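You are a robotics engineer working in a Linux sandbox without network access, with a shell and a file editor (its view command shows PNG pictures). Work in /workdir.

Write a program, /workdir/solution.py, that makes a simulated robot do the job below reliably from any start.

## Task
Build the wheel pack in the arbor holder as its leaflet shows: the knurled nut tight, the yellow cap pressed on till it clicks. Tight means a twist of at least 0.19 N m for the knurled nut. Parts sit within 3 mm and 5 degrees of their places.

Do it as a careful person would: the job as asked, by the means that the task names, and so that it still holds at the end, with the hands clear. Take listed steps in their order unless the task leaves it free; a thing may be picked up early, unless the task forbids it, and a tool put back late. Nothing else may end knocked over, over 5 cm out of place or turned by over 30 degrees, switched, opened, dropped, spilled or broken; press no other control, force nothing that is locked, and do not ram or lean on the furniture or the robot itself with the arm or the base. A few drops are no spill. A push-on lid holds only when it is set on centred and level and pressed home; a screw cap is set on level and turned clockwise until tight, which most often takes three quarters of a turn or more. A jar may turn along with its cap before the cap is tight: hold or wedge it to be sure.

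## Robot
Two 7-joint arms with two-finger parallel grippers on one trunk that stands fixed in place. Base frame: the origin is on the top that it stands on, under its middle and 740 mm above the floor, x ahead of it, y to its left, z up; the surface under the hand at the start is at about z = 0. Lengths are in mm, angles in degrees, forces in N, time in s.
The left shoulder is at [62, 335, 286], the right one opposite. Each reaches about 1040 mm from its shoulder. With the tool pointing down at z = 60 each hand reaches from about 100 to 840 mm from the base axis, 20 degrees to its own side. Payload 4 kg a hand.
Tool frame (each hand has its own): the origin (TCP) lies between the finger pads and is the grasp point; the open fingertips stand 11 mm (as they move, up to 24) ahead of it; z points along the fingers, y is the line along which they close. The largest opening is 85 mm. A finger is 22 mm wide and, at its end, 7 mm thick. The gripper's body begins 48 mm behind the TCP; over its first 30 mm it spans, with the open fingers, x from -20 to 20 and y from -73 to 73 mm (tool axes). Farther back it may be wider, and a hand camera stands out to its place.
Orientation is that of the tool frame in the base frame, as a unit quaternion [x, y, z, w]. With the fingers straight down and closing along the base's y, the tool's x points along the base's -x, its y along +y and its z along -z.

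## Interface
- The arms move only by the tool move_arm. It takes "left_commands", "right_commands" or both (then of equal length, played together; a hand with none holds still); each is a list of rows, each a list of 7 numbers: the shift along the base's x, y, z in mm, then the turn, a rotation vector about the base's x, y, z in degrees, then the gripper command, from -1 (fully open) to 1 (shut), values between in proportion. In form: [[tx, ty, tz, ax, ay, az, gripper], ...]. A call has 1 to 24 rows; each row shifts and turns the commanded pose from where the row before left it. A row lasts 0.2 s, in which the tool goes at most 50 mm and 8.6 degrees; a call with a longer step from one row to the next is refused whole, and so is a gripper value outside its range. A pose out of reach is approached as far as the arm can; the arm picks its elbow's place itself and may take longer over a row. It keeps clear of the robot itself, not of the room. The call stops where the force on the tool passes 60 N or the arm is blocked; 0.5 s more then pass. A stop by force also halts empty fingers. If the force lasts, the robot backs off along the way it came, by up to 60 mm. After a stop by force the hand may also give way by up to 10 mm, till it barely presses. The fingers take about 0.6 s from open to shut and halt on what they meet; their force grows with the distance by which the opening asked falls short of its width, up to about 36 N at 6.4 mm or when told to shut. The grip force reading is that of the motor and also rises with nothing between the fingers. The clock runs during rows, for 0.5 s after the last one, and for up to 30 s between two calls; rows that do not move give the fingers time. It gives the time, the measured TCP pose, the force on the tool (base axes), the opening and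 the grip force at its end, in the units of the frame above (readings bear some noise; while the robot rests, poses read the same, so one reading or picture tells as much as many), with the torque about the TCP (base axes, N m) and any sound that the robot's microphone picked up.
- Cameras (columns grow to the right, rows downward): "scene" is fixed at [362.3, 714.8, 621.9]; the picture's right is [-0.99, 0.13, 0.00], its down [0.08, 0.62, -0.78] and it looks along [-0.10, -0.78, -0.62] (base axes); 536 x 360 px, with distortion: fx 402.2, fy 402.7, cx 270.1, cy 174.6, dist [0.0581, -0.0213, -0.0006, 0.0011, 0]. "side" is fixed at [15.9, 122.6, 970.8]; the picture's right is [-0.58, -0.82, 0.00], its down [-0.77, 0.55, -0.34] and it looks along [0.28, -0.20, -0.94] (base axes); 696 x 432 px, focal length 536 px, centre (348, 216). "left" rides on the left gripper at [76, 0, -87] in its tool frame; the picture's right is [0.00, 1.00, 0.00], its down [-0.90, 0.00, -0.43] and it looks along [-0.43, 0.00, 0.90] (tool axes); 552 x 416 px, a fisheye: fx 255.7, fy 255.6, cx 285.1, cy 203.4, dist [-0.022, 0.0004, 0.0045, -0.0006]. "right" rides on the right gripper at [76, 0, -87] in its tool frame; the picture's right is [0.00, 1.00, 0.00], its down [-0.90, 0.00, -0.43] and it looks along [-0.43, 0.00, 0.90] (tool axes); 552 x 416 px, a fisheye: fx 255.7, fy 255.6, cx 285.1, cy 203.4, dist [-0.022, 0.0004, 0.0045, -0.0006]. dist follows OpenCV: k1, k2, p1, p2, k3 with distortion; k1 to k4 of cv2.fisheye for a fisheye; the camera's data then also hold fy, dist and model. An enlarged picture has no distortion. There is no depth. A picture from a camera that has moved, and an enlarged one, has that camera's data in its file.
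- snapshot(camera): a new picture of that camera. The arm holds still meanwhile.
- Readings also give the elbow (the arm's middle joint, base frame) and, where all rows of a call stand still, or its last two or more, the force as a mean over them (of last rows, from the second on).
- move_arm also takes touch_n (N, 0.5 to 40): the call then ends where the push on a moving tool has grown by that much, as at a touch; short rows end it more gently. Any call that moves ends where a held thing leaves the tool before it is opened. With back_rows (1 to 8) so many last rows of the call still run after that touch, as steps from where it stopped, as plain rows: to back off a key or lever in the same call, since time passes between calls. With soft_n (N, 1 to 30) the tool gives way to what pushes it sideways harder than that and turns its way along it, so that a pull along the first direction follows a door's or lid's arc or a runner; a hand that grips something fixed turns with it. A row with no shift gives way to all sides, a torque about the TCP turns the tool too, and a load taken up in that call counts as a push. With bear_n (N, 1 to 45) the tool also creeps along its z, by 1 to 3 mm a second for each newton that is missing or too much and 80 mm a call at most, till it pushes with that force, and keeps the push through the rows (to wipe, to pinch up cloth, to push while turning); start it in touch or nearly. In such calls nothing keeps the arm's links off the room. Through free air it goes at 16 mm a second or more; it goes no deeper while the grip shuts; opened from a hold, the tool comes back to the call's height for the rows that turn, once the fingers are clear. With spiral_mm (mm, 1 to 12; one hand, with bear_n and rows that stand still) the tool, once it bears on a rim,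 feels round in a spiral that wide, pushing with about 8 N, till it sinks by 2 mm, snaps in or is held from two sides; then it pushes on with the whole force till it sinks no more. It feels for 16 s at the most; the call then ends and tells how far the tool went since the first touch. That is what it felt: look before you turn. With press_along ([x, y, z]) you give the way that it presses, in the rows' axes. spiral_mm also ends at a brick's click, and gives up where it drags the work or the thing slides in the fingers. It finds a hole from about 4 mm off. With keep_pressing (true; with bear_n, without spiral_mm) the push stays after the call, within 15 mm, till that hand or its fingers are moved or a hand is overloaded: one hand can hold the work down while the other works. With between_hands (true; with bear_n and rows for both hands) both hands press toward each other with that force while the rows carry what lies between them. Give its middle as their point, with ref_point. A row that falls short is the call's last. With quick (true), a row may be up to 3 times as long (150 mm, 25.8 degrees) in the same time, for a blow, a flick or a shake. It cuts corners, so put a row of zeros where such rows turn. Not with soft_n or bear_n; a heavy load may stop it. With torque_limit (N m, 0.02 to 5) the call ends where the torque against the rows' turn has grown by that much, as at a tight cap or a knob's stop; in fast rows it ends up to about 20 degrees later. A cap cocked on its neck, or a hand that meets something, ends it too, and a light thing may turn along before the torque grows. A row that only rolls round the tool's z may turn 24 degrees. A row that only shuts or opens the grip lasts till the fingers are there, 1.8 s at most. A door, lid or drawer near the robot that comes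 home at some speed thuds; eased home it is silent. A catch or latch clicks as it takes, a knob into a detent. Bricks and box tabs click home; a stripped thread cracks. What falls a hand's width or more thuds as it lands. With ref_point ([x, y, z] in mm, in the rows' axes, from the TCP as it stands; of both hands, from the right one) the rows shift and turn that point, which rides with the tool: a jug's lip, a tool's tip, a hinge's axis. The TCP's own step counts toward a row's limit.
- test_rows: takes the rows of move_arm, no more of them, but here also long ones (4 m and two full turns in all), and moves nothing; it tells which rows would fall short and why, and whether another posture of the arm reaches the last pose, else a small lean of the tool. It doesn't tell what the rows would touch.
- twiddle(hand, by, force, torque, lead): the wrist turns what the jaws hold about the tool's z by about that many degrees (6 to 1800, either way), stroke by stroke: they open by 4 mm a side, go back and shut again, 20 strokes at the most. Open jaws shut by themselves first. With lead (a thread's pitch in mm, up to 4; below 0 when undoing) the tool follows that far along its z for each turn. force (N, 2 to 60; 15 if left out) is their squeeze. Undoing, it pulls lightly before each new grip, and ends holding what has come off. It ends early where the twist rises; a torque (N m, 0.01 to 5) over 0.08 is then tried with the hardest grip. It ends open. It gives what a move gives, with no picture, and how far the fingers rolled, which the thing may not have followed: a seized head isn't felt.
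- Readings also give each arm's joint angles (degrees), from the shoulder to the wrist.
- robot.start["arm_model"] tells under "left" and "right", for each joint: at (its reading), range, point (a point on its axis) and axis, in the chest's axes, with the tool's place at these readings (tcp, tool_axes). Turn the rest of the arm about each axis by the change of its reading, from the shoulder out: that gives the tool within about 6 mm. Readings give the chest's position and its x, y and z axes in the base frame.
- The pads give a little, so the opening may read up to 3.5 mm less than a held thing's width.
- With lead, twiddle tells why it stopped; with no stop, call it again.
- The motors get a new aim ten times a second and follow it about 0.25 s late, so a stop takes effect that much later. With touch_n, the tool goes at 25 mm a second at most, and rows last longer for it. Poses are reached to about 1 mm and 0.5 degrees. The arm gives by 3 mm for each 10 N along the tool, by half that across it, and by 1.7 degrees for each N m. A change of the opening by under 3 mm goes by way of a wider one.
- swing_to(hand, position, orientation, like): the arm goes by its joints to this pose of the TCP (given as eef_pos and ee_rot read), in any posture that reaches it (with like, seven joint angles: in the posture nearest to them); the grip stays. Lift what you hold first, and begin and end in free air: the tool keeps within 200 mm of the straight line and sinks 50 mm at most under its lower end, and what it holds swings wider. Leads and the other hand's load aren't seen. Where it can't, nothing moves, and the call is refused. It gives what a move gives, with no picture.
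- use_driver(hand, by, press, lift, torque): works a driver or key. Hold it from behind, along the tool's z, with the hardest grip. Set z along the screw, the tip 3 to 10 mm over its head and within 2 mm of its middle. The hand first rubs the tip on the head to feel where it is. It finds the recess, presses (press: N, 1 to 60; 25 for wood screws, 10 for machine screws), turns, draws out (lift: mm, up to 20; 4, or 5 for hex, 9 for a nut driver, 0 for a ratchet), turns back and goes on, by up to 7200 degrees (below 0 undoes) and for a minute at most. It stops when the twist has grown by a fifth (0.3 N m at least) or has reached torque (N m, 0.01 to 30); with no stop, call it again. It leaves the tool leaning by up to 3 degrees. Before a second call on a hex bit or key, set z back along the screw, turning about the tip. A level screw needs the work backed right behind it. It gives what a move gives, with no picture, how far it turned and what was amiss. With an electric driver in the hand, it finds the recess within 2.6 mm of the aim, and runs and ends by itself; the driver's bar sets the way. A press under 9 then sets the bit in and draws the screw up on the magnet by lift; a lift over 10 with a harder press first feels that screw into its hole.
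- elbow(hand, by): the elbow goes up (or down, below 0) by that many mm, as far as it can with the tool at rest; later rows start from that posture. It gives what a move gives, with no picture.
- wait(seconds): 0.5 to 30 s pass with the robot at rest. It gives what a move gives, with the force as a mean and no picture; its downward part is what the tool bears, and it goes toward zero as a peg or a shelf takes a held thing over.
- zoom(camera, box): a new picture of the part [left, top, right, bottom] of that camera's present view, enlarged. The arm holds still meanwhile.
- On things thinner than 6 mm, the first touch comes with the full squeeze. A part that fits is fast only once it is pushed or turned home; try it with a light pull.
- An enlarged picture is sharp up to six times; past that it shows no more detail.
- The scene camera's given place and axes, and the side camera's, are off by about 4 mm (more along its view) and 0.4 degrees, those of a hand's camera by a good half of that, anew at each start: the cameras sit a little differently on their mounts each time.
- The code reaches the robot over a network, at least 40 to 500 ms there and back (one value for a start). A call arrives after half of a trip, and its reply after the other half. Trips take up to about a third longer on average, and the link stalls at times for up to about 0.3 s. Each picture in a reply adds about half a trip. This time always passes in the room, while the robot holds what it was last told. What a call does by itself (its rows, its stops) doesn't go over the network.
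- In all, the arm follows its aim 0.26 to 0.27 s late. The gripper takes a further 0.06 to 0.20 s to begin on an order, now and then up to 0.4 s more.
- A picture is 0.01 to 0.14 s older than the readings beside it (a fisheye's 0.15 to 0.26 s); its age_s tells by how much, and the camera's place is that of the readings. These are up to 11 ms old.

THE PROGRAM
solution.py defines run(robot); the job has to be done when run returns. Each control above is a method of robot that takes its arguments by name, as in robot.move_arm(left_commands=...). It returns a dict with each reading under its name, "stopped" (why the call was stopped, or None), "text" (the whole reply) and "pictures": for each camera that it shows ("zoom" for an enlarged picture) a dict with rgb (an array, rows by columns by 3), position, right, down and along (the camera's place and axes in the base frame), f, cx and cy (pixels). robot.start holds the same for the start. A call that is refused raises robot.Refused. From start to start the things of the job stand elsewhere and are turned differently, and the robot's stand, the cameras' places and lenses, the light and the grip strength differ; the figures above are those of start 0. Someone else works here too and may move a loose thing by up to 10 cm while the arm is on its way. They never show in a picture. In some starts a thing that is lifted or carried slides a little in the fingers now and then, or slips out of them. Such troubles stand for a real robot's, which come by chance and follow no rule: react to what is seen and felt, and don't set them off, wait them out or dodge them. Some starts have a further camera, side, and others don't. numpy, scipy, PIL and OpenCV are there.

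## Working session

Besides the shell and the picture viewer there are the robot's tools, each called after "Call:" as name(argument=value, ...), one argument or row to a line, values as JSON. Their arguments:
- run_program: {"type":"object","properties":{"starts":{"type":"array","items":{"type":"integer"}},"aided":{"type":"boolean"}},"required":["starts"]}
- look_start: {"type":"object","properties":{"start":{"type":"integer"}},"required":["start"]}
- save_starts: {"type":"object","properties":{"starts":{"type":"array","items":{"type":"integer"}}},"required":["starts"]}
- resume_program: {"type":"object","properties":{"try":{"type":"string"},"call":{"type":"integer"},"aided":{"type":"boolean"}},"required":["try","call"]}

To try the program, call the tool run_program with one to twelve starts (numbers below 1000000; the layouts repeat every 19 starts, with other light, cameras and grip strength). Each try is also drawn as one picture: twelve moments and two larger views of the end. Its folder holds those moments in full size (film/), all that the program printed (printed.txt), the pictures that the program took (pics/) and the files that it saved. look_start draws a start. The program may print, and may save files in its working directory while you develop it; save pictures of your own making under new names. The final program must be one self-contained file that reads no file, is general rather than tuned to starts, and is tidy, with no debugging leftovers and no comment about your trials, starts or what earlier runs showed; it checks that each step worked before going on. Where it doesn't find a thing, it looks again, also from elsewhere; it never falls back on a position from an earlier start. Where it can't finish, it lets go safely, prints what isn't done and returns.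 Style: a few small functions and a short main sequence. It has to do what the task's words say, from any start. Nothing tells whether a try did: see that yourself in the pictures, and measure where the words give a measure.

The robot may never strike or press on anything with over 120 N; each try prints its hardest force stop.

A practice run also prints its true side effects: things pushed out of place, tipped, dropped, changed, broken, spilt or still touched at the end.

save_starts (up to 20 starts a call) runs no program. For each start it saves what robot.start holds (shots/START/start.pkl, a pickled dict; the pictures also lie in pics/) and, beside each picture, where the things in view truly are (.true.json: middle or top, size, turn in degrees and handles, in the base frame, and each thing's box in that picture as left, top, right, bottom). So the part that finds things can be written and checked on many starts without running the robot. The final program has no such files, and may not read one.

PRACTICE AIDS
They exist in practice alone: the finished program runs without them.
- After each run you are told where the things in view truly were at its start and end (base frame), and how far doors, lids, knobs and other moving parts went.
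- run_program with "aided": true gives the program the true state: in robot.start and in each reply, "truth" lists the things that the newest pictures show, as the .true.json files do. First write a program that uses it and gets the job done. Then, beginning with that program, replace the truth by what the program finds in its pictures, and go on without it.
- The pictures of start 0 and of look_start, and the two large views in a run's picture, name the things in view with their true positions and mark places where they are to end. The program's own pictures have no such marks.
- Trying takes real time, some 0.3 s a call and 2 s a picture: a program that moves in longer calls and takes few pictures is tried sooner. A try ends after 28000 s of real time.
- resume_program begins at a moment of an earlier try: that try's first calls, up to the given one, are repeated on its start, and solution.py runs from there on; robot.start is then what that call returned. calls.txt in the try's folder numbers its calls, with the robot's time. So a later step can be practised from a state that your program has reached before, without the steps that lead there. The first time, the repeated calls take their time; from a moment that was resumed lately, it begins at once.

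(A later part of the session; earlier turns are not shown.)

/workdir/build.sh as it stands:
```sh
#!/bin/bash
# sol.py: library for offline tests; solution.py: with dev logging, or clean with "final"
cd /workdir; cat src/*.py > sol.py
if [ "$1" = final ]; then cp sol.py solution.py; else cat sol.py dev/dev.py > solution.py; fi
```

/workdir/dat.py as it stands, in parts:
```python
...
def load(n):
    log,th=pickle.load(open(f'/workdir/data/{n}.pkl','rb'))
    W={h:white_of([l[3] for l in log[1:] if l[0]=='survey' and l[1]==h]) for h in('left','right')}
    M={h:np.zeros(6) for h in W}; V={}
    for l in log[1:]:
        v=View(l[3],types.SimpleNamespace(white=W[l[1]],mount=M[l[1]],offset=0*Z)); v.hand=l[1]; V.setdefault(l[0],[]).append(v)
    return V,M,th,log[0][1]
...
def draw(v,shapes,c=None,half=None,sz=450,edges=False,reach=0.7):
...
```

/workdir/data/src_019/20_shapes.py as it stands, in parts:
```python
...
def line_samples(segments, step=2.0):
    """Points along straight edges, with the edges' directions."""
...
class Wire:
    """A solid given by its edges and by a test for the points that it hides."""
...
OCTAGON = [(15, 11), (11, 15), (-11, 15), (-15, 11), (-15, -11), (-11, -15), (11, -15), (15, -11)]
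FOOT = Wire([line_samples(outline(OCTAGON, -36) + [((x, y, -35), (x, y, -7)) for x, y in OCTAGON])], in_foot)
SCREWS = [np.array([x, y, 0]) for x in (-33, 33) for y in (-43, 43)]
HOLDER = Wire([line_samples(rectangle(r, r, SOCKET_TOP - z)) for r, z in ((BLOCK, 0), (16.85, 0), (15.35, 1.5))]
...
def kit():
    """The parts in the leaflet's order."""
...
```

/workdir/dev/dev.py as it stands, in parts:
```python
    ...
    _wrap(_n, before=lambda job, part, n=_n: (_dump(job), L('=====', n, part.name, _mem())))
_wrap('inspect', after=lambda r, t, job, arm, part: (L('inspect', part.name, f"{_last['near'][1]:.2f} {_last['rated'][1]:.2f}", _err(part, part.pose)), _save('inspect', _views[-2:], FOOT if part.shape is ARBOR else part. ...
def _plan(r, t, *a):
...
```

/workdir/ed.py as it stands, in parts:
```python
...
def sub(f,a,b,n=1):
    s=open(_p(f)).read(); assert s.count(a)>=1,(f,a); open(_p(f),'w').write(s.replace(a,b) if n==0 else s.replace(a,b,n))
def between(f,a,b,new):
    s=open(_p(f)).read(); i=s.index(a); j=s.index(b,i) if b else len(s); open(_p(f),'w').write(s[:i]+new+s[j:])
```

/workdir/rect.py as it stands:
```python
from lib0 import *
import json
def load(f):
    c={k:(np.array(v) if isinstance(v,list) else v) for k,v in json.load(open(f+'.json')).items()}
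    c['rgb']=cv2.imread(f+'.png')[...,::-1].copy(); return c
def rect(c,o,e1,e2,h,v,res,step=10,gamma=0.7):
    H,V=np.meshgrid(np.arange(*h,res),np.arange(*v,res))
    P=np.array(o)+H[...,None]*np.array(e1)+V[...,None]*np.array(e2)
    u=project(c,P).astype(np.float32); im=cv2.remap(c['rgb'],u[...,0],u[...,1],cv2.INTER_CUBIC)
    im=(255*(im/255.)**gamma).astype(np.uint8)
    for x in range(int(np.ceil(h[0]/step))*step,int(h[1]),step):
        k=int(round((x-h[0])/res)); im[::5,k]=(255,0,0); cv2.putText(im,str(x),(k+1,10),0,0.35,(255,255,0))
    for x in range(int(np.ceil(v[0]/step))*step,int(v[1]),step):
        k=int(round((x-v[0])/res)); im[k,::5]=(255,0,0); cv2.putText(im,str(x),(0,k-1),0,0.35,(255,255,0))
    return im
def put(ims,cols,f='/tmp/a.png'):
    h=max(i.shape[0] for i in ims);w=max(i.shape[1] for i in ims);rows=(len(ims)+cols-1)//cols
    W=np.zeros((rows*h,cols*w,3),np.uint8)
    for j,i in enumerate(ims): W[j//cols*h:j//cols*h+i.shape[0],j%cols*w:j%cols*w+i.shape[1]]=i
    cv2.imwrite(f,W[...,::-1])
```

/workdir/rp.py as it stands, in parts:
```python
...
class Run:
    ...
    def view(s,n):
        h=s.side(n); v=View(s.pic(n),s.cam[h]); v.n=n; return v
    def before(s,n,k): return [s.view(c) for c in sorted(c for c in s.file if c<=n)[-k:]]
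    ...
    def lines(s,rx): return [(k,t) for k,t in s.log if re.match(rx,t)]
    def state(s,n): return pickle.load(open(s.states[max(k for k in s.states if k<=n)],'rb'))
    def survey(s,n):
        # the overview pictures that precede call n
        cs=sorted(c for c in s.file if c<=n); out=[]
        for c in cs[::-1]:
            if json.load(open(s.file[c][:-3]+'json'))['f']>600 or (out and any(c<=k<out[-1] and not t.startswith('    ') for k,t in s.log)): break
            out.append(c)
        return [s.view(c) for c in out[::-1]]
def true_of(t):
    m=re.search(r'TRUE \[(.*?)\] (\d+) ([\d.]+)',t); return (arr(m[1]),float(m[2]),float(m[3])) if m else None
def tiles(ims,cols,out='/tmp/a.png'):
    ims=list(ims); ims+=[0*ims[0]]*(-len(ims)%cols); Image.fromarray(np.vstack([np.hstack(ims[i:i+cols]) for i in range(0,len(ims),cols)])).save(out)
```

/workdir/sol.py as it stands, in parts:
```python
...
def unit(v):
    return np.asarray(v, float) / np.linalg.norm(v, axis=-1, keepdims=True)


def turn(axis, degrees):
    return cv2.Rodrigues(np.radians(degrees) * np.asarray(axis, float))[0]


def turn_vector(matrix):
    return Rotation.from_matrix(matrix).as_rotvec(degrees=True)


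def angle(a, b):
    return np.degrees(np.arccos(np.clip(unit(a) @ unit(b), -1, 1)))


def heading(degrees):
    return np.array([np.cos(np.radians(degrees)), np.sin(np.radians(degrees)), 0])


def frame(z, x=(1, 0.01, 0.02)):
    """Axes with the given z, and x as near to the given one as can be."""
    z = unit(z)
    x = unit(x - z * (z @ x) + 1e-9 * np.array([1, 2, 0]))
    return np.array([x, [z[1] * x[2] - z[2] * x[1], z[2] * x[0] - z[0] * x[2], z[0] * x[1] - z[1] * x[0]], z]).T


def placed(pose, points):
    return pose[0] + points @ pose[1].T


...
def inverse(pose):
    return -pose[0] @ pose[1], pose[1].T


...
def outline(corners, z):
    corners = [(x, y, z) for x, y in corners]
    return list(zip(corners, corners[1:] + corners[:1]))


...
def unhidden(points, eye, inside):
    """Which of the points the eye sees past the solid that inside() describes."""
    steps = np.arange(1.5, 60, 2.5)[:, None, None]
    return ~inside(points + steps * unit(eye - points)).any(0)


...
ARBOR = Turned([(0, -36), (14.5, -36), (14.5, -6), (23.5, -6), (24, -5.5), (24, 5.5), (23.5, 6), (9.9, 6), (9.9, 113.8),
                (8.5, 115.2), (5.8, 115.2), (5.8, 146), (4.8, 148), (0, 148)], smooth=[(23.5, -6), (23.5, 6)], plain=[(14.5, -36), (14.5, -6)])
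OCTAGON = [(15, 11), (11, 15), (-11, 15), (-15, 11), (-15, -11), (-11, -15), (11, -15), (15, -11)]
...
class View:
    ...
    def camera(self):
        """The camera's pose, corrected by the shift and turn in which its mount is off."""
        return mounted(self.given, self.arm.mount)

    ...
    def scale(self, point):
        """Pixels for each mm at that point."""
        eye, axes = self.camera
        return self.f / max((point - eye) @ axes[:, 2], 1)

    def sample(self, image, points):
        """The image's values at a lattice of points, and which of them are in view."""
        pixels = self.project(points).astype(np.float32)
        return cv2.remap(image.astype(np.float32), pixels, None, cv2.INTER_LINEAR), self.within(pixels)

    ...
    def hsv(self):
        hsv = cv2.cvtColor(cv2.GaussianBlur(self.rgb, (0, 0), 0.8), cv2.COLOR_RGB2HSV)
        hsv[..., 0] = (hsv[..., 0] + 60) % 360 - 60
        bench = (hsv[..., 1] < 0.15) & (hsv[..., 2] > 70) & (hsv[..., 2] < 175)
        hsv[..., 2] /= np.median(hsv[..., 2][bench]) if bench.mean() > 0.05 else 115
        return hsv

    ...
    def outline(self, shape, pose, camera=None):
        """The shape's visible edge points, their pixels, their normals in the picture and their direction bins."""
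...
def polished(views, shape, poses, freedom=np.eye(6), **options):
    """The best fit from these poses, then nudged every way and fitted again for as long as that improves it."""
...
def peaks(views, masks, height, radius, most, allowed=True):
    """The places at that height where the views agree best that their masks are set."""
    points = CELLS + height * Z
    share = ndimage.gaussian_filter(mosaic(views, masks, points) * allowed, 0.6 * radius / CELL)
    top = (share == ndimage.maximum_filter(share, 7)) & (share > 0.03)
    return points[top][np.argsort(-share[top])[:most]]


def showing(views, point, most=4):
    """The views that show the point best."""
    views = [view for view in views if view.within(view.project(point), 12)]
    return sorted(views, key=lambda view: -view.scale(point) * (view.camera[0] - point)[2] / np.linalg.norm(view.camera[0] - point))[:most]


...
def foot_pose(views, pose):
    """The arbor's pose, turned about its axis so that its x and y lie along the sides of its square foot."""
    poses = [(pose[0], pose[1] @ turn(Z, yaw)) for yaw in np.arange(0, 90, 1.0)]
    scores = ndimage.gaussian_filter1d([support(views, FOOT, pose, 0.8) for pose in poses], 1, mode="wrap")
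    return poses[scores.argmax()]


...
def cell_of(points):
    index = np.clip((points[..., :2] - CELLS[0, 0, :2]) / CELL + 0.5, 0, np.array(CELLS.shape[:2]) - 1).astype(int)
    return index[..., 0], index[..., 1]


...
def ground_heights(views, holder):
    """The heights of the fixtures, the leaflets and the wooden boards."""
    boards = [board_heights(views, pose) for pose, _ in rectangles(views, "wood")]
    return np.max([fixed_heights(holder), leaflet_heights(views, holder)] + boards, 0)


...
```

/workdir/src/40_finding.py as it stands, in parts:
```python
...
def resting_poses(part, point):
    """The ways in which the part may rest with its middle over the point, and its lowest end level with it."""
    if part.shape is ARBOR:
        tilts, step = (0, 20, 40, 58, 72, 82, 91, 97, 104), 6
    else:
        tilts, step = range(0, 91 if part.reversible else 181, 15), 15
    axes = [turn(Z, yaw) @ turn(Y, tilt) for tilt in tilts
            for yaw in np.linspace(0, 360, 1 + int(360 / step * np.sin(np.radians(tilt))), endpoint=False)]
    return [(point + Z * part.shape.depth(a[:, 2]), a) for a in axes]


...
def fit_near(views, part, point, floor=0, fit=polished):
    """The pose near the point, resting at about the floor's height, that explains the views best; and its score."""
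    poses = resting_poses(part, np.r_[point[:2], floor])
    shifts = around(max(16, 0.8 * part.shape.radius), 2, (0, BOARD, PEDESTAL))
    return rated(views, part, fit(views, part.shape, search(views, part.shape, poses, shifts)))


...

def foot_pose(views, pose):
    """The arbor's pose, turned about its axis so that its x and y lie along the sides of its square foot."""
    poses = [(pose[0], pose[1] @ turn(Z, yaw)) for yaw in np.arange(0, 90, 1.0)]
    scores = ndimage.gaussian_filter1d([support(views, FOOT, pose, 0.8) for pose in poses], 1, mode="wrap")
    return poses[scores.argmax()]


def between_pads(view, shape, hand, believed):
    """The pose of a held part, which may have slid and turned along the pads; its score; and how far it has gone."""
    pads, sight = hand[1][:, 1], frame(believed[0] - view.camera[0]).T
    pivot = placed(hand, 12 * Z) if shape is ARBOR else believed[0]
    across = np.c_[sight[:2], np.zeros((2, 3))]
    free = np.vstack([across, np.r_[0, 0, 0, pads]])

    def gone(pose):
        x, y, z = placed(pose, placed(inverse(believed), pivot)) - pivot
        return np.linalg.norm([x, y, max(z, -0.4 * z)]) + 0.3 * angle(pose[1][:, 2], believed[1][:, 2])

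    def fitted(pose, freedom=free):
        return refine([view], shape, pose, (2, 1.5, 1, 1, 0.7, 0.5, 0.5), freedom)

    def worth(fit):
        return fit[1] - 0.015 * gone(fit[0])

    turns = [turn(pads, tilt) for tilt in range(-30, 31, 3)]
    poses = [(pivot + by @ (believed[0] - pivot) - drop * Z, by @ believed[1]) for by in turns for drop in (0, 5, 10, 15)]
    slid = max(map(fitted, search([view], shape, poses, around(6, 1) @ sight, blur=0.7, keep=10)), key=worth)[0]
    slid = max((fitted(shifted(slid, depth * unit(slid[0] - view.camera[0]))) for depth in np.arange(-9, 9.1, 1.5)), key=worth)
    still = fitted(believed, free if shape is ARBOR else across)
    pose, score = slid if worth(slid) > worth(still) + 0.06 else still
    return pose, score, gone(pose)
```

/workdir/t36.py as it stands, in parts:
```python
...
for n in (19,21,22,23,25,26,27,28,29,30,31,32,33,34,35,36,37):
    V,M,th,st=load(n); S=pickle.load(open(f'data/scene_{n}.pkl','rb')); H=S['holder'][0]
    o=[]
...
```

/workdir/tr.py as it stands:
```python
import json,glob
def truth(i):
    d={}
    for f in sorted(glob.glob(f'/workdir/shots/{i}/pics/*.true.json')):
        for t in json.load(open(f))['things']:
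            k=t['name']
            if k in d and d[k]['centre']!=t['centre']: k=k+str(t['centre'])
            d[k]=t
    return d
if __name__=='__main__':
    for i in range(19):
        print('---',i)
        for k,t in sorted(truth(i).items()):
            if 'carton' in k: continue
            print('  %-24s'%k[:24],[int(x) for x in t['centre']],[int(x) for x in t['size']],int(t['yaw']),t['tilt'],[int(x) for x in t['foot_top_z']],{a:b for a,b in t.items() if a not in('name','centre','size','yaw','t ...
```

View /tmp/a.png

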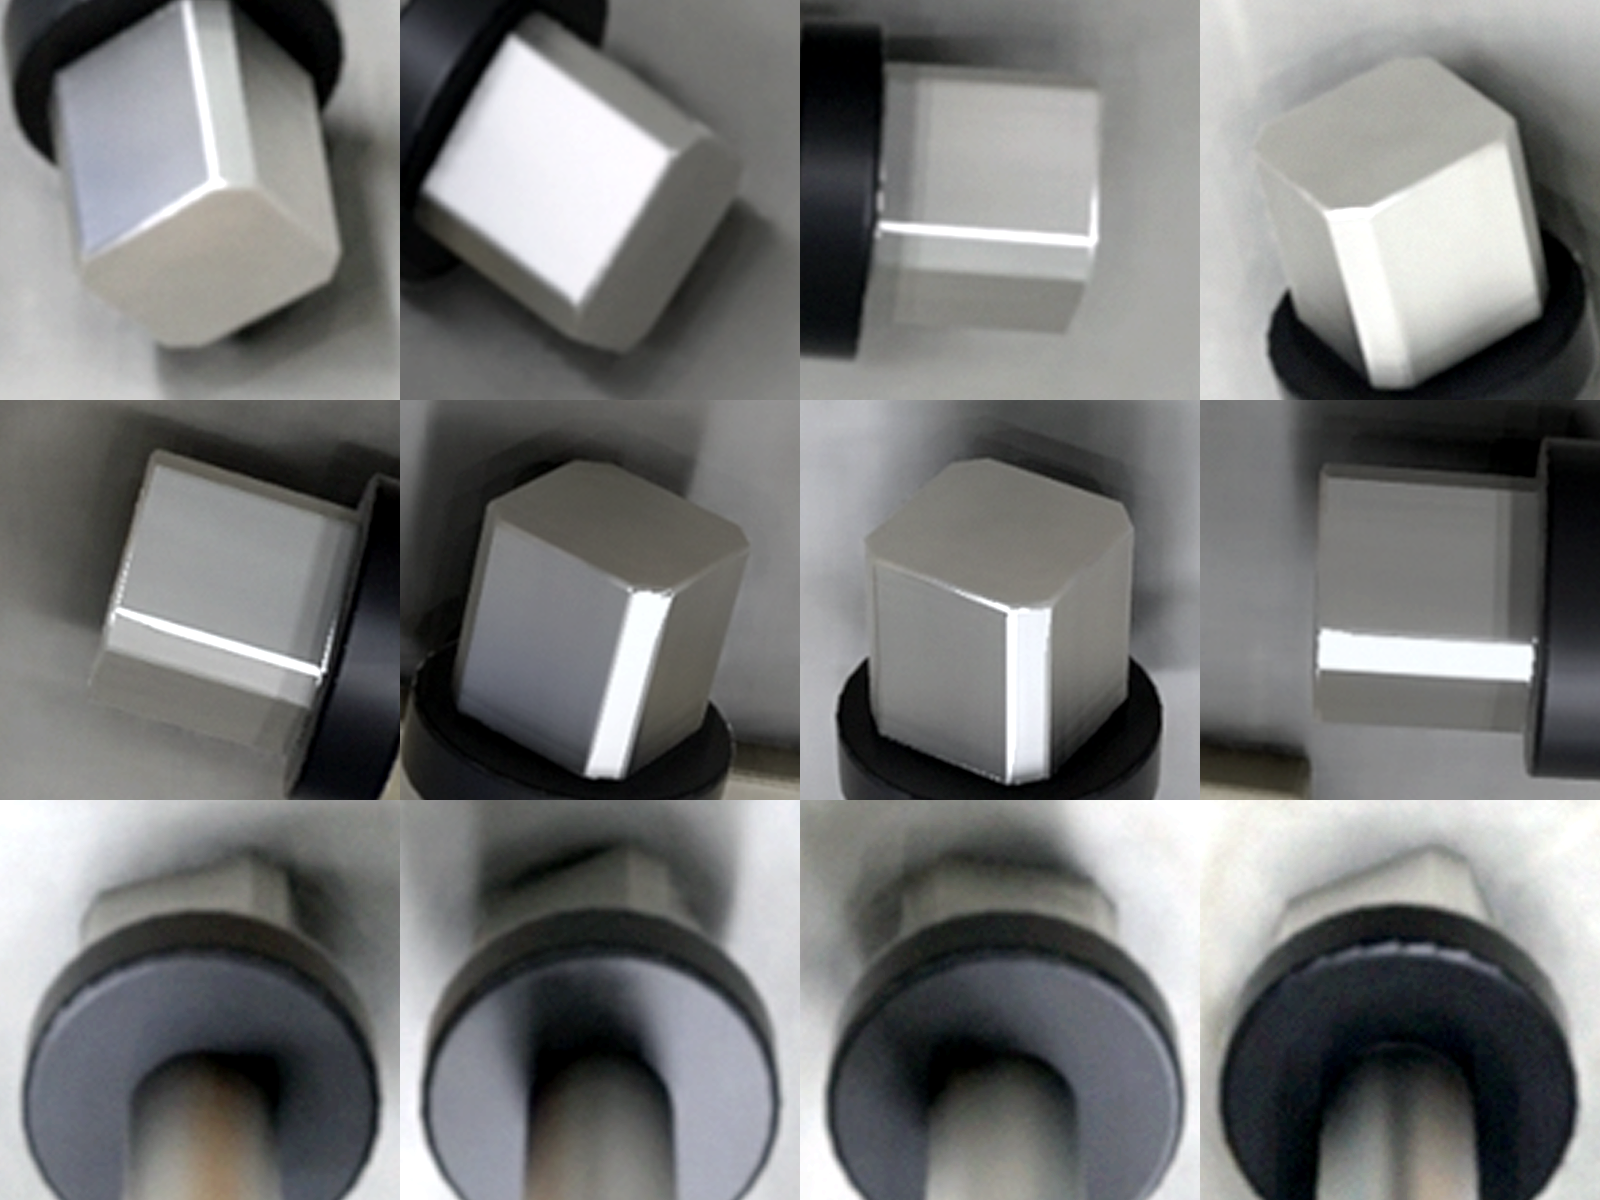

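```bash
cd /workdir && cat > t39.py <<'E'
# collect arbor inspections with truth -> data/feet.pkl
from rp import *
from dat import load
from tr import truth
out=[]
for d in sorted(glob.glob('runs/0[12]*')):
    name=os.path.basename(d)
    if name<'019' or not glob.glob(d+'/state_*'): continue
    R=Run(name)
    for n,t in R.lines('inspect arbor'):
        T=true_of(t); pose=R.state(n)['parts'][0][0]
        out.append((name,n,R.before(n,2),pose,T))
        print(name,n,t[:110])
import copy as cp
for o in out:
    for v in o[2]: v.rgb=v.rgb.astype(np.float16)
pickle.dump(out,open('data/feet.pkl','wb'))
V,M,th,st=load(21); print(V.keys())
E
python3 t39.py
```

```text
019_start19 98 inspect arbor 0.57 0.57 [286.9 215.2  23.5] tilt 90.9 yaw 2.2 TRUE [287.0, 215.0, 23.0] 91 0.0
019_start19 167 inspect arbor 0.54 0.55 [216.7  98.6  91.9] tilt 0.3 yaw 28.9 TRUE [217.0, 98.0, 92.0] 0 34.0
019_start21 94 inspect arbor 0.57 0.57 [309.5 239.5 103.5] tilt 0.1 yaw 28.6 TRUE [309.0, 239.0, 104.0] 0 21.0
019_start22 98 inspect arbor 0.60 0.60 [253.8 136.7 103.4] tilt 0.0 yaw 33.8 TRUE [254.0, 137.0, 104.0] 0 28.0
019_start32 97 inspect arbor 0.53 0.53 [543.4 251.4  17.2] tilt 97.1 yaw 1.4 TRUE [545.0, 250.0, 17.0] 97 4.0
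019_start32 148 inspect arbor 0.60 0.60 [548.8 217.4  17.1] tilt 97.1 yaw 7.4 TRUE [550.0, 216.0, 17.0] 97 78.0
019_start32 177 inspect arbor 0.53 0.53 [360.9 -98.4  17.3] tilt 97.0 yaw 87.8 TRUE [361.0, -99.0, 17.0] 97 31.0
020_start42 95 inspect arbor 0.58 0.58 [530.4 249.2  92.1] tilt 0.1 yaw 78.0 TRUE [531.0, 249.0, 92.0] 0 78.0
020_start42 147 inspect arbor 0.59 0.59 [531.5 248.3  92.2] tilt 0.1 yaw 70.7 TRUE [532.0, 249.0, 92.0] 0 71.0
020_start44 96 inspect arbor 0.50 0.50 [351.8 287.8  23.1] tilt 90.8 yaw 0.3 TRUE [352.0, 288.0, 23.0] 91 0.0
020_start44 125 inspect arbor 0.60 0.60 [134.6 184.9  17.2] tilt 97.4 yaw 11.5 TRUE [134.0, 185.0, 17.0] 97 12.0
020_start45 95 inspect arbor 0.58 0.59 [511.1 401.4  17.4] tilt 97.1 yaw 2.7 TRUE [510.0, 401.0, 17.0] 97 2.0
020_start45 127 inspect arbor 0.55 0.55 [ 474.8 -394.    17.3] tilt 97.0 yaw 4.4 TRUE [474.0, -395.0, 17.0] 97 5.0
021_start49 124 inspect arbor 0.55 0.54 [531.1 399.4  17.9] tilt 96.5 yaw 24.1 TRUE [531.0, 399.0, 17.0] 97 24.0
021_start49 151 inspect arbor 0.47 0.47 [191.1   1.9  91.6] tilt 0.4 yaw 19.8 TRUE [191.0, 2.0, 92.0] 0 20.0
021_start50 94 inspect arbor 0.47 0.47 [190.  137.7  91.8] tilt 0.0 yaw 47.1 TRUE [190.0, 137.0, 92.0] 0 35.0
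021_start50 157 inspect arbor 0.51 0.39 [465.   37.2  91.9] tilt 0.1 yaw 68.3 TRUE [465.0, 37.0, 92.0] 0 73.0
021_start54 149 inspect arbor 0.53 0.53 [306.5 221.6 104.9] tilt 0.4 yaw 37.9 TRUE [307.0, 222.0, 104.0] 0 38.0
021_start65 95 inspect arbor 0.53 0.53 [383.7 142.3 103.9] tilt 0.0 yaw 70.8 TRUE [384.0, 142.0, 104.0] 0 54.0
021_start65 163 inspect arbor 0.53 0.52 [187.6  45.6  91.9] tilt 0.2 yaw 67.8 TRUE [188.0, 45.0, 92.0] 0 85.0
dict_keys(['survey', 'thread cap', 'blue spacer', 'black spacer', 'brass bush', 'wheel arbor', 'knurled nut', 'red spacer', 'holder'])
```

```bash
cd /workdir && cat > t40.py <<'E'
from rp import *
from dat import load
from tr import truth
out=pickle.load(open('data/feet.pkl','rb'))
if len(out)<22:
    cal=pickle.load(open('data/cal.pkl','rb'))
    for n in (21,22,23,25,26,27,28,29,30,31,32,33,34,35,36,37):
        V,M,th,st=load(n); t=truth(n%19)['wheel arbor']
        if t['tilt']!=0 or 'wheel arbor' not in V: continue
        for h in M: M[h][:]=cal[n][h][1]
        vs=V['wheel arbor']; pose,s=polished(vs,ARBOR,[(np.array(t['centre'])-56*Z,np.eye(3))])
        print(n,len(vs),s,[round(angle(v.camera[0]-pose[0],Z)) for v in vs],[round(v.scale(pose[0]),1) for v in vs])
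        for v in vs: v.rgb=v.rgb.astype(np.float16); [v.__dict__.pop(k,0) for k in ('edges','hsv')]
        out.append(('data',n,vs,pose,(t['centre'],0,t['yaw']%90)))
    pickle.dump(out,open('data/feet.pkl','wb'))
E
python3 t40.py
cat > t41.py <<'E'
from rp import *
data=pickle.load(open('data/feet.pkl','rb'))
for o in data:
    for v in o[2]: v.rgb=v.rgb.astype(np.float32)
EDGES=np.array(outline(OCTAGON,-36)+[((x,y,-35),(x,y,-7)) for x,y in OCTAGON],float)
def foot2(views,pose,play=(2.5,0.8),clip=0.06,power=1.0,shift=0):
    lines=np.linspace(EDGES[:,0],EDGES[:,1],16,axis=1); length=np.linalg.norm(EDGES[:,1]-EDGES[:,0],axis=1)
    offs=np.arange(-3,3.01,0.4); mid=(offs[1:]+offs[:-1])/2; allowed=np.abs(mid)[None]<=np.repeat(play,8)[:,None]
    sc=[]
    for yaw in range(90):
        p=pose[0],pose[1]@turn(Z,yaw); tot=0
        for v in views:
            eye=placed(inverse(p),v.camera[0])
            shown=unhidden(lines.reshape(-1,3),eye,in_foot).reshape(16,16)
            across=unit(np.cross(EDGES[:,1]-EDGES[:,0],eye-EDGES[:,0]))
            band=lines[:,:,None]+offs[:,None]*across[:,None,None]
            val=v.sample(v.light,placed(p,band).reshape(256,-1,3))[0].reshape(16,16,-1)
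            g=np.clip(np.diff(val,axis=2),-clip,clip)
            prof=np.abs((g*shown[...,None]).sum(1))*allowed
            e=prof.max(1)*length/16
            L=shown.sum(1)*length/16
            tot+=(L*(e/(L+1e-6))**power).sum()
        sc.append(tot)
    sc=ndimage.gaussian_filter1d(sc,1,mode='wrap'); return int(np.argmax(sc)),sc
for o in data:
    for v in o[2]: v.light=np.log(v.hsv[...,2]+0.05)
def ev(tag,f):
    errs=[]
    for name,n,vs,pose,T in data:
        if T[1]==0: p=pose[0],frame(pose[1][:,2],heading(T[2]))
        else: p=pose
        y=f(vs[:2],p); errs.append(int((y+45)%90-45))
    st=[e for e,o in zip(errs,data) if o[4][1]==0]; ly=[e for e,o in zip(errs,data) if o[4][1]!=0]
    print(tag,'standing',st,'lying',ly,flush=True)
if __name__=='__main__':
    ev('old',lambda vs,p: turn_vector(p[1].T@foot_pose(vs,p)[1])[2])
    for play in ((2.5,0.8),(1.5,0.8),(2.5,0.5),(2.5,1.3)):
        for clip,power in ((0.06,1),(0.03,1),(0.06,0.5),(0.015,1)):
            ev((play,clip,power),lambda vs,p: foot2(vs,p,play,clip,power)[0])
E
time python3 t41.py
```

```text
21 3 0.6249896231082329 [15, 23, 13] [np.float64(1.4), np.float64(1.9), np.float64(1.6)]
22 1 0.6780934782307075 [15] [np.float64(1.8)]
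27 3 0.7378574022831721 [21, 9, 15] [np.float64(1.5), np.float64(1.8), np.float64(1.8)]
28 3 0.6133043615397719 [20, 10, 23] [np.float64(1.4), np.float64(1.7), np.float64(0.9)]
29 3 0.5377488762626659 [34, 21, 18] [np.float64(1.7), np.float64(1.7), np.float64(1.9)]
31 1 0.5814358107167631 [23] [np.float64(1.9)]
33 1 0.6481064234255346 [16] [np.float64(1.9)]
34 2 0.6095064419457985 [7, 19] [np.float64(1.7), np.float64(1.5)]
35 3 0.6841690845386182 [18, 24, 10] [np.float64(1.4), np.float64(1.9), np.float64(1.6)]
36 1 0.731540641514375 [3] [np.float64(1.7)]
old standing [1, 1, 0, 0, -2, 0, 12, -4, 0, 0, -17, -37, -39, -1, 8, 0, 4, -38, 1, 5, 0] lying [6, -24, -4, -7, 0, 0, 0, 0, 0]
((2.5, 0.8), 0.06, 1) standing [1, -3, -1, 0, -1, -2, -1, 1, -1, -1, 2, -9, 42, 0, -9, 1, -16, -28, 44, 0, 0] lying [4, -8, -6, -4, -2, -2, 0, -2, 0]
((2.5, 0.8), 0.03, 1) standing [2, -1, 0, -2, 0, -3, 0, 2, -1, 0, 2, -8, 42, 0, -15, 1, -17, -1, 44, 0, 0] lying [4, -9, -6, -4, 2, -3, 0, -2, 1]
((2.5, 0.8), 0.06, 0.5) standing [2, -2, -1, -1, -1, -3, -1, 1, -2, 0, 2, -9, 42, 0, -14, 1, -16, -1, 44, 0, 0] lying [4, -8, -6, -4, -3, -3, 0, -3, 0]
((2.5, 0.8), 0.015, 1) standing [3, -1, -1, 15, -1, -4, -3, 19, 15, 0, 3, -6, 41, 0, -15, 2, -17, -6, 44, -19, 0] lying [7, -9, -6, -4, 2, -3, -2, -3, 1]
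((1.5, 0.8), 0.06, 1) standing [1, -3, -1, -1, 0, -2, 0, 1, -1, -1, 1, -4, -36, 0, -4, 1, -1, -28, 43, 0, 0] lying [4, -8, -6, -4, -2, -2, 1, -2, 0]
((1.5, 0.8), 0.03, 1) standing [2, -1, -1, -1, 0, -3, -1, 2, 0, 0, 2, 1, 42, -1, 0, 1, -17, 0, 44, 0, 0] lying [4, -9, -6, -4, 2, -3, 0, -2, 1]
((1.5, 0.8), 0.06, 0.5) standing [2, -1, -1, -1, 0, -2, -1, 1, -1, 0, 2, -8, -36, 0, -4, 1, -16, -1, 43, 0, 0] lying [4, -8, -6, -4, -3, -3, 0, -2, 0]
((1.5, 0.8), 0.015, 1) standing [3, -1, -1, -3, -1, -3, -3, 13, 1, 0, 3, -1, 42, 0, -20, 2, -16, 0, -42, 0, 0] lying [7, -9, -6, -4, 2, -3, -2, -2, 1]
((2.5, 0.5), 0.06, 1) standing [2, -1, 0, 0, 0, -2, -1, 1, 0, 0, 2, -7, 43, 0, -9, 1, -2, -28, 44, 0, 0] lying [5, -7, -5, -4, -1, -2, 1, -2, 0]
((2.5, 0.5), 0.03, 1) standing [3, 0, 0, 0, 0, -2, -1, 2, 0, 0, 3, -7, 43, 0, -15, 1, -17, 0, 44, 0, 0] lying [4, -8, -6, -3, 2, -3, 1, -2, 1]
((2.5, 0.5), 0.06, 0.5) standing [2, -1, 0, 0, 0, -2, -1, 1, 0, 0, 3, -8, 42, 0, -14, 1, -16, 0, 44, 0, 0] lying [5, -8, -5, -4, -1, -2, 1, -2, 0]
((2.5, 0.5), 0.015, 1) standing [4, 0, 0, 15, 1, -2, -2, 19, 16, -1, 3, -6, 42, 0, -15, 1, -17, -5, 44, -20, 0] lying [7, -8, -7, -4, 2, -2, 2, -2, 2]
((2.5, 1.3), 0.06, 1) standing [1, -4, -2, -1, 0, -3, 1, 1, -3, 1, 3, -10, 41, 0, -10, 1, -17, -27, 44, 0, 0] lying [4, -8, -5, -11, 2, 2, 0, -3, 0]
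((2.5, 1.3), 0.03, 1) standing [2, -3, 3, -3, 0, -3, 0, 2, -4, 2, -4, -10, 41, 1, -14, 2, -19, 0, 44, 0, 0] lying [5, -8, -5, -9, 4, 3, 0, -3, -1]
((2.5, 1.3), 0.06, 0.5) standing [1, -4, -2, -1, 0, -3, 0, 1, -3, 1, 3, -10, 41, 0, -10, 1, -16, -9, 44, 0, 0] lying [5, -8, -6, -10, 3, 2, 0, -3, 0]
((2.5, 1.3), 0.015, 1) standing [3, -3, 3, -3, -2, -3, 0, 18, -4, 1, -4, -10, 40, 0, -14, 4, -23, -7, 44, -19, 0] lying [7, -8, -4, -9, 5, 3, -1, -4, 1]
real	0m44.142s
user	0m43.623s
sys	0m0.836s
```

```bash
cd /workdir && python3 - <<'E'
from ed import *
between('src/40_finding.py','def foot_pose(views, pose):','def between_pads(','''def foot_pose(views, pose):
    """The arbor's pose, turned about its axis so that its x and y lie along the sides of its square foot.

    It goes by the directions of the foot's faint edges, since a shadow shifts the ones that lie on the bench.
    """
    starts, ends = np.array(outline(OCTAGON, -36) + [((x, y, -35), (x, y, -7)) for x, y in OCTAGON], float).transpose(1, 0, 2)
    lines, offsets = np.linspace(starts, ends, 16, axis=1), np.linspace(-1, 1, 9) * np.repeat([2.0, 0.8], 8)[:, None]

    def sharpness(view, pose):
        eye = placed(inverse(pose), view.camera[0])
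        bands = lines[:, :, None] + (offsets[..., None] * unit(np.cross(ends - starts, eye - starts))[:, None])[:, None]
        light = np.log(view.sample(view.hsv[..., 2], placed(pose, bands).reshape(256, 9, 3))[0] + 0.05).reshape(16, 16, 9)
        slopes = np.clip(np.diff(light) / np.diff(offsets)[:, None], -0.13, 0.13)
        shown = unhidden(lines.reshape(-1, 3), eye, in_foot).reshape(16, 16, 1)
        return np.abs((slopes * shown).sum(1)).max(1) @ np.linalg.norm(ends - starts, axis=1)

    poses = [(pose[0], pose[1] @ turn(Z, yaw)) for yaw in range(90)]
    scores = [sum(sharpness(view, pose) for view in views) for pose in poses]
    return poses[ndimage.gaussian_filter1d(scores, 1, mode="wrap").argmax()]


''')
sub('src/20_shapes.py','''FOOT = Wire([line_samples(outline(OCTAGON, -36) + [((x, y, -35), (x, y, -7)) for x, y in OCTAGON])], in_foot)
''','')
sub('dev/dev.py',"FOOT if part.shape is ARBOR else part.shape","part.shape")
E
./build.sh; python3 - <<'E'
from t41 import *
ev('new',lambda vs,p: turn_vector(p[1].T@foot_pose(vs,p)[1])[2]+0.5)
E
cat > t42.py <<'E'
from rp import *
R=Run('021_start50'); T=np.array([527,272,8.]); ims=[]
print([t for k,t in R.lines('find knurled')])
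for n in (86,594,679,709):
    vs=R.survey(n); st=R.state(n); near=showing(vs,T); print(n,len(vs),[(v.n,round(v.scale(T),2)) for v in near], st['ground'][cell_of(T)])
    part=kit()[8]
    seeds=peaks(vs,[v.contrast for v in vs],20,17,50,st['ground']<40); d=np.linalg.norm((seeds-T)[:,:2],axis=1); print(len(seeds),d.argmin(),d.min())
    if near: print(fit_near(near,part,T))
    for v in (near+[vs[0]]*4)[:4]: ims.append(draw(v,[],T,60,sz=300))
tiles(ims,4)
E
python3 t42.py
```

```text
new standing [2, 0, 0, 0, 0, -1, 0, 1, 0, 0, 2, -3, -35, 0, -3, 2, -15, -27, 44, 0, 0] lying [4, -7, -4, -2, 2, 0, 0, -1, 0]
['find knurled nut 0.40 [461.4 355.9  11.5] tilt 87.9 yaw 59.2 TRUE [527.0, 272.0, 8.0] 0 81.0 15s', 'find knurled nut 0.34 [344.  501.4  13.4] tilt 97.3 yaw 80.0 TRUE [527.0, 272.0, 8.0] 0 81.0 5s', 'find knurled nut 0.34 [543.  671.   41.2] tilt 69.1 yaw 8.1 TRUE [527.0, 272.0, 8.0] 0 81.0 10s', 'find knurled nut 0.65 [528.1 271.5   7. ] tilt 9.2 yaw 3.5 TRUE [527.0, 272.0, 8.0] 0 81.0 5s']
86 18 [(74, np.float64(1.29)), (77, np.float64(1.29)), (63, np.float64(1.29))] 0.0
50 20 24.515301344262525
((array([526.7, 272.2,   7.1]), array([[ 1., -0.,  0.],
       [ 0.,  1., -0.],
       [-0.,  0.,  1.]])), np.float64(0.6628750944005324))
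594 9 [(591, np.float64(1.49)), (582, np.float64(1.49)), (588, np.float64(1.17)), (585, np.float64(1.17))] 0.0
43 5 57.9396237474839
((array([526.9, 272.2,   7.2]), array([[ 1.,  0., -0.],
       [-0.,  1.,  0.],
       [ 0., -0.,  1.]])), np.float64(0.6105481026711134))
679 27 [(618, np.float64(1.49)), (627, np.float64(1.49)), (609, np.float64(1.49)), (615, np.float64(1.17))] 0.0
50 8 56.08029957123981
((array([526.6, 272.6,   7.8]), array([[ 1. , -0.1,  0. ],
       [ 0.1,  1. , -0.1],
       [-0. ,  0.1,  1. ]])), np.float64(0.5685601812631708))
709 6 [(706, np.float64(1.29)), (703, np.float64(1.29))] 0.0
35 18 10.04987562112089
((array([526.6, 271.6,   7.6]), array([[ 0.6, -0.8,  0. ],
       [ 0.8,  0.6,  0.1],
       [-0.1, -0. ,  1. ]])), np.float64(0.649649651816746))
```

View /tmp/a.png

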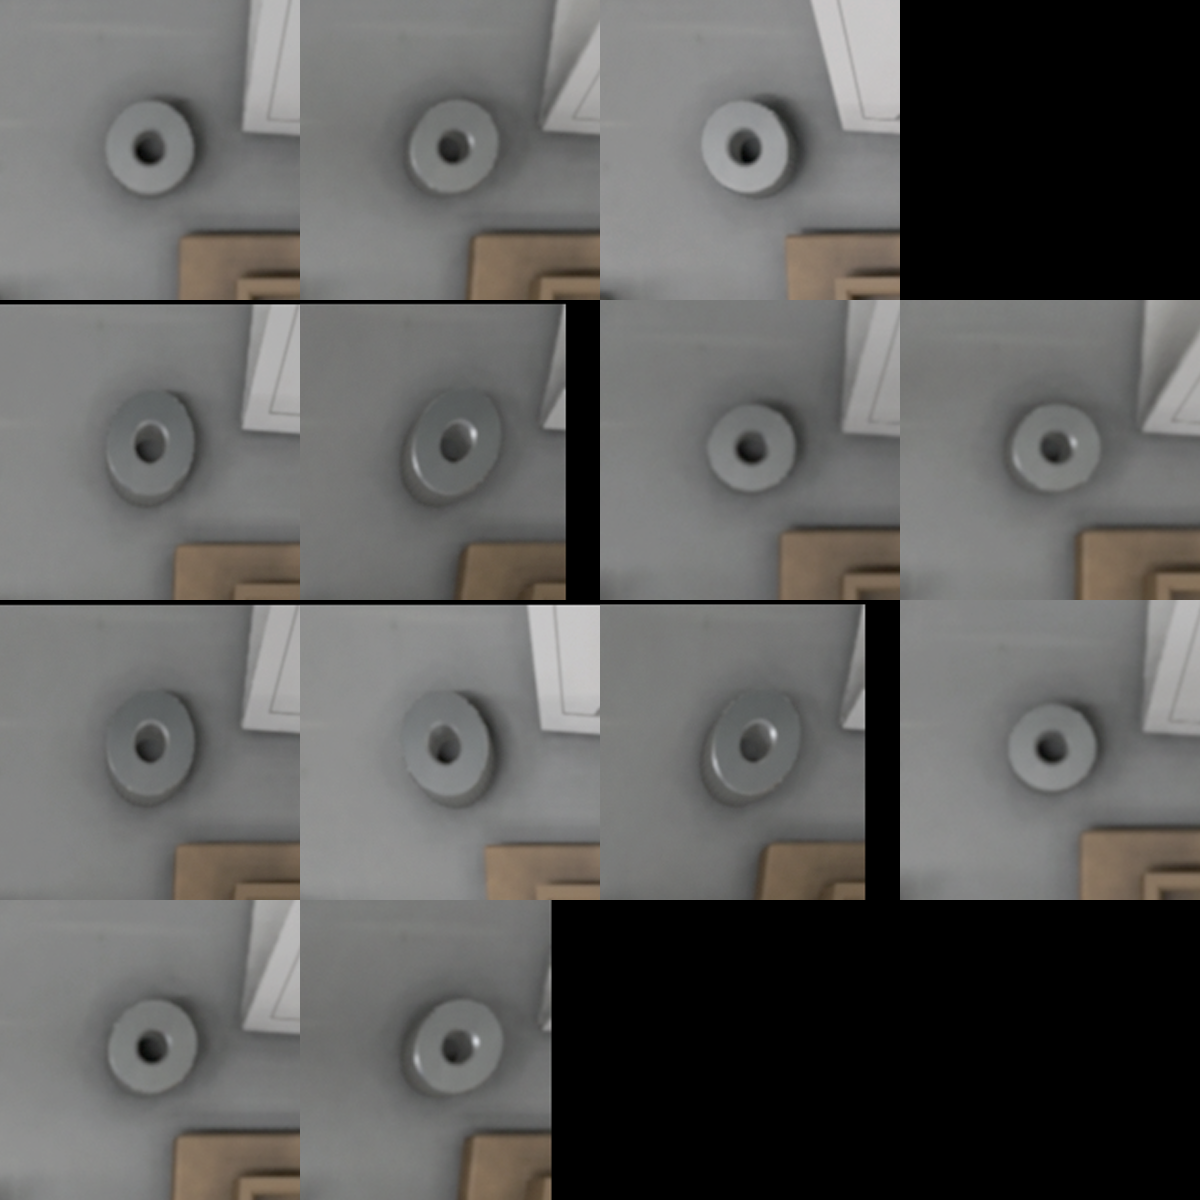

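```bash
cd /workdir && cat > t43.py <<'E'
from rp import *
from dat import load
from tr import truth
import gc
def cases():
    for d in sorted(glob.glob('runs/0[12]*')):
        name=os.path.basename(d)
        if name<'019' or not glob.glob(d+'/state_*'): continue
        R=Run(name)
        for n,t in R.lines('find knurled'):
            T=true_of(t)
            if T: yield f'{name[2:3]}_{name[-2:]}@{n}',R.survey(n),T[0],R.state(max(n,min(R.states)))['ground']
    cal=pickle.load(open('data/cal.pkl','rb'))
    for n in (19,21,22,23,25,26,27,28,29,30,31,32,33,34,35,36,37):
        V,M,th,st=load(n); t=truth(n%19).get('knurled nut'); S=pickle.load(open(f'data/scene_{n}.pkl','rb'))
        for h in M: M[h][:]=cal[n][h][1]
        if t: yield f'd{n}',V['survey'],np.array(t['centre']),ground_heights(V['survey'],S['holder'])
def con(v,size,th=11,dark=False):
    light=np.uint8(np.clip(50*np.log(v.hsv[...,2]+0.05)+160,0,255)); m=cv2.medianBlur(light,size)
    return ((cv2.subtract(m,light) if dark else cv2.absdiff(light,m))>th)&(v.hsv[...,1]<0.25+0.15*dark)
cues={'161':lambda vs,g:peaks(vs,[con(v,161) for v in vs],20,17,80,g<40),
 '73':lambda vs,g:peaks(vs,[con(v,73) for v in vs],20,17,80,g<40),
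 '73/7':lambda vs,g:peaks(vs,[con(v,73,7) for v in vs],20,17,80,g<40),
 '45/6':lambda vs,g:peaks(vs,[con(v,45,6) for v in vs],20,17,80,g<40),
 '45/6r12':lambda vs,g:peaks(vs,[con(v,45,6) for v in vs],20,12,80,g<40),
 'dark31':lambda vs,g:peaks(vs,[con(v,31,15,True) for v in vs],16,6,80,g<40)}
print(' '*10,*[f'{k:>8}' for k in cues])
for tag,vs,T,g in cases():
    o=[]
    for k,f in cues.items():
        s=f(vs,g); d=np.linalg.norm((s-T)[:,:2],axis=1); i=np.argmax(d<14) if d.min()<14 else d.argmin(); o.append(f'{i:3d}@{d[i]:<3.0f}'+('*' if d[i]>14 else ' '))
    print(f'{tag:10}',*o,flush=True); del vs; gc.collect()
E
python3 t43.py
```

```text
                161       73     73/7     45/6  45/6r12   dark31
9_19@88     24@24 *  17@24 *  15@24 *  18@24 *  18@24 *  31@24 *
9_21@87     18@1     10@1     11@2      2@1      3@1     11@4   
9_22@88      6@105*   5@104*   6@105*  14@90 *  58@74 *  26@76 *
9_32@87     19@17 *  11@17 *  10@13     1@13     1@13     2@1   
9_32@571     8@8      0@5      0@6      0@6      0@6      0@1   
0_42@87     16@6      7@6      7@8      0@6      1@8      0@0   
0_44@86     20@7      6@5      7@7      0@7      0@7      0@1   
0_45@86     18@7      3@7      6@6      0@6      0@7      1@0   
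1_49@87     22@17 *  17@13    19@13    13@11    20@14    22@4   
1_50@86     20@25 *  15@20 *  11@18 *   3@7      3@8      3@1   
1_50@594     5@58 *  21@1     18@5      9@5     16@5      9@2   
1_50@679     8@56 *  20@14 *  19@16 *   8@9     12@6      9@1   
1_50@709    18@10    20@8     14@8      5@5      6@5      1@2   
1_54@86     10@14 *   1@9      3@10     0@9      1@11    17@1   
1_54@140     8@10     1@8      1@6      0@7      1@9      0@0   
1_54@857    14@10     4@6      1@6      0@4      0@8      1@1   
1_65@87     20@8      6@8      4@5      0@3      0@3      1@1   
d19         20@10     9@8      6@6      1@2      4@4      2@2   
d21         13@2      5@2      4@1      0@2      1@2     23@4   
d22          6@13     1@11     1@13     0@11     0@11     2@1   
d23          8@10     0@8      0@10     0@8      0@8      0@0   
d25         16@9      2@9      2@9      0@9      0@12     1@1   
d26         12@9      2@7      2@6      0@6      0@8      2@0   
d27         15@9      7@11     1@8      0@8      0@11     0@3   
d28         10@7      1@7      2@9      0@9      0@9      1@1   
d29          5@7      2@7      2@7      1@7      1@7      1@0   
d30         19@15 *  10@11     9@11     2@8      5@9     10@1   
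d31         31@2     22@8      8@9      3@7      7@9      0@3   
d32         15@5      5@5      3@5      0@3      0@9      2@1   
d33          6@13     1@13     1@12     0@13     0@17 *   2@1   
d34          8@9      0@9      1@9      0@9      0@9      1@1   
d35          7@9      2@4      2@6      0@6      0@7      5@1   
d36          7@10     1@8      1@8      0@8      0@8      0@0   
d37         16@19 *   9@15 *   8@13     6@11     6@14    11@5   
```

```bash
cd /workdir && grep -a 'find knurled\|inspect knurled' runs/019_start19/log.txt runs/019_start22/log.txt | cut -c1-160; sed -e "s/find knurled/find cup/; s/get('knurled nut')/get('cup grinding wheel')/" -e "/^cues=/,/dark31/d" -e "s/^print(' '\*10/cues={'161':lambda vs,g:peaks(vs,[con(v,161) for v in vs],34,30,80,g<40),'97\/6':lambda vs,g:peaks(vs,[con(v,97,6) for v in vs],34,30,80,g<40),'45\/6':lambda vs,g:peaks(vs,[con(v,45,6) for v in vs],34,30,80,g<40)}\nprint(' '*10/" t43.py > t44.py; python3 t44.py
```

```text
runs/019_start19/log.txt:[88 172s] find knurled nut 0.66 [416.6  78.    7.4] tilt 4.6 yaw 64.1 TRUE [417.0, 78.0, 8.0] 0 52.0 9s
runs/019_start19/log.txt:[526 1228s] inspect knurled nut 0.72 0.72 [417.2  78.5   8.2] tilt 0.5 yaw 64.4 TRUE [417.0, 78.0, 8.0] 0 52.0
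runs/019_start22/log.txt:[88 149s] find knurled nut 0.71 [172.6  54.1   7.7] tilt 1.4 yaw 87.6 TRUE [173.0, 54.0, 8.0] 0 6.0 10s
runs/019_start22/log.txt:[452 928s] inspect knurled nut 0.64 0.64 [172.8  53.9   8.3] tilt 0.9 yaw 89.8 TRUE [173.0, 54.0, 8.0] 0 6.0
                161     97/6     45/6
9_19@88     19@292*  17@294*  16@292*
9_21@87      3@18 *   4@12     7@12  
9_22@88      7@413*  11@413*  13@412*
9_32@87     15@352*  14@352*   5@350*
0_42@87      5@18 *   2@13     8@6   
0_42@445     0@25 *   0@25 *   1@30 *
0_44@86      5@16 *   3@13     8@6   
0_45@86      5@14 *   5@8      4@4   
1_49@87      5@15 *   6@10     4@4   
1_50@86      4@14     4@8      3@6   
1_54@86      3@16 *   3@11     3@5   
1_65@87      3@16 *   4@9      6@6   
d19          2@18 *   3@12     8@8   
d21          3@22 *   1@19 *   9@11  
d22          4@19 *   4@14 *   7@7   
d23          6@26 *   4@20 *   7@5   
d25          3@24 *   6@25 *  14@4   
d26          4@21 *   2@18 *   7@7   
d27          2@21 *   1@16 *   9@6   
d28          3@18 *   2@19 *   7@6   
d29          2@18 *   3@4      5@8   
d30          5@21 *   3@15 *   4@4   
d31          4@18 *   2@18 *   6@7   
d32          3@21 *   2@18 *   9@9   
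d33          4@21 *   4@14 *   8@6   
d34          3@19 *   2@14     2@6   
d35          2@18 *   1@13     4@8   
d36          2@21 *   1@19 *   8@10  
d37          4@22 *   2@18 *   9@9   
```

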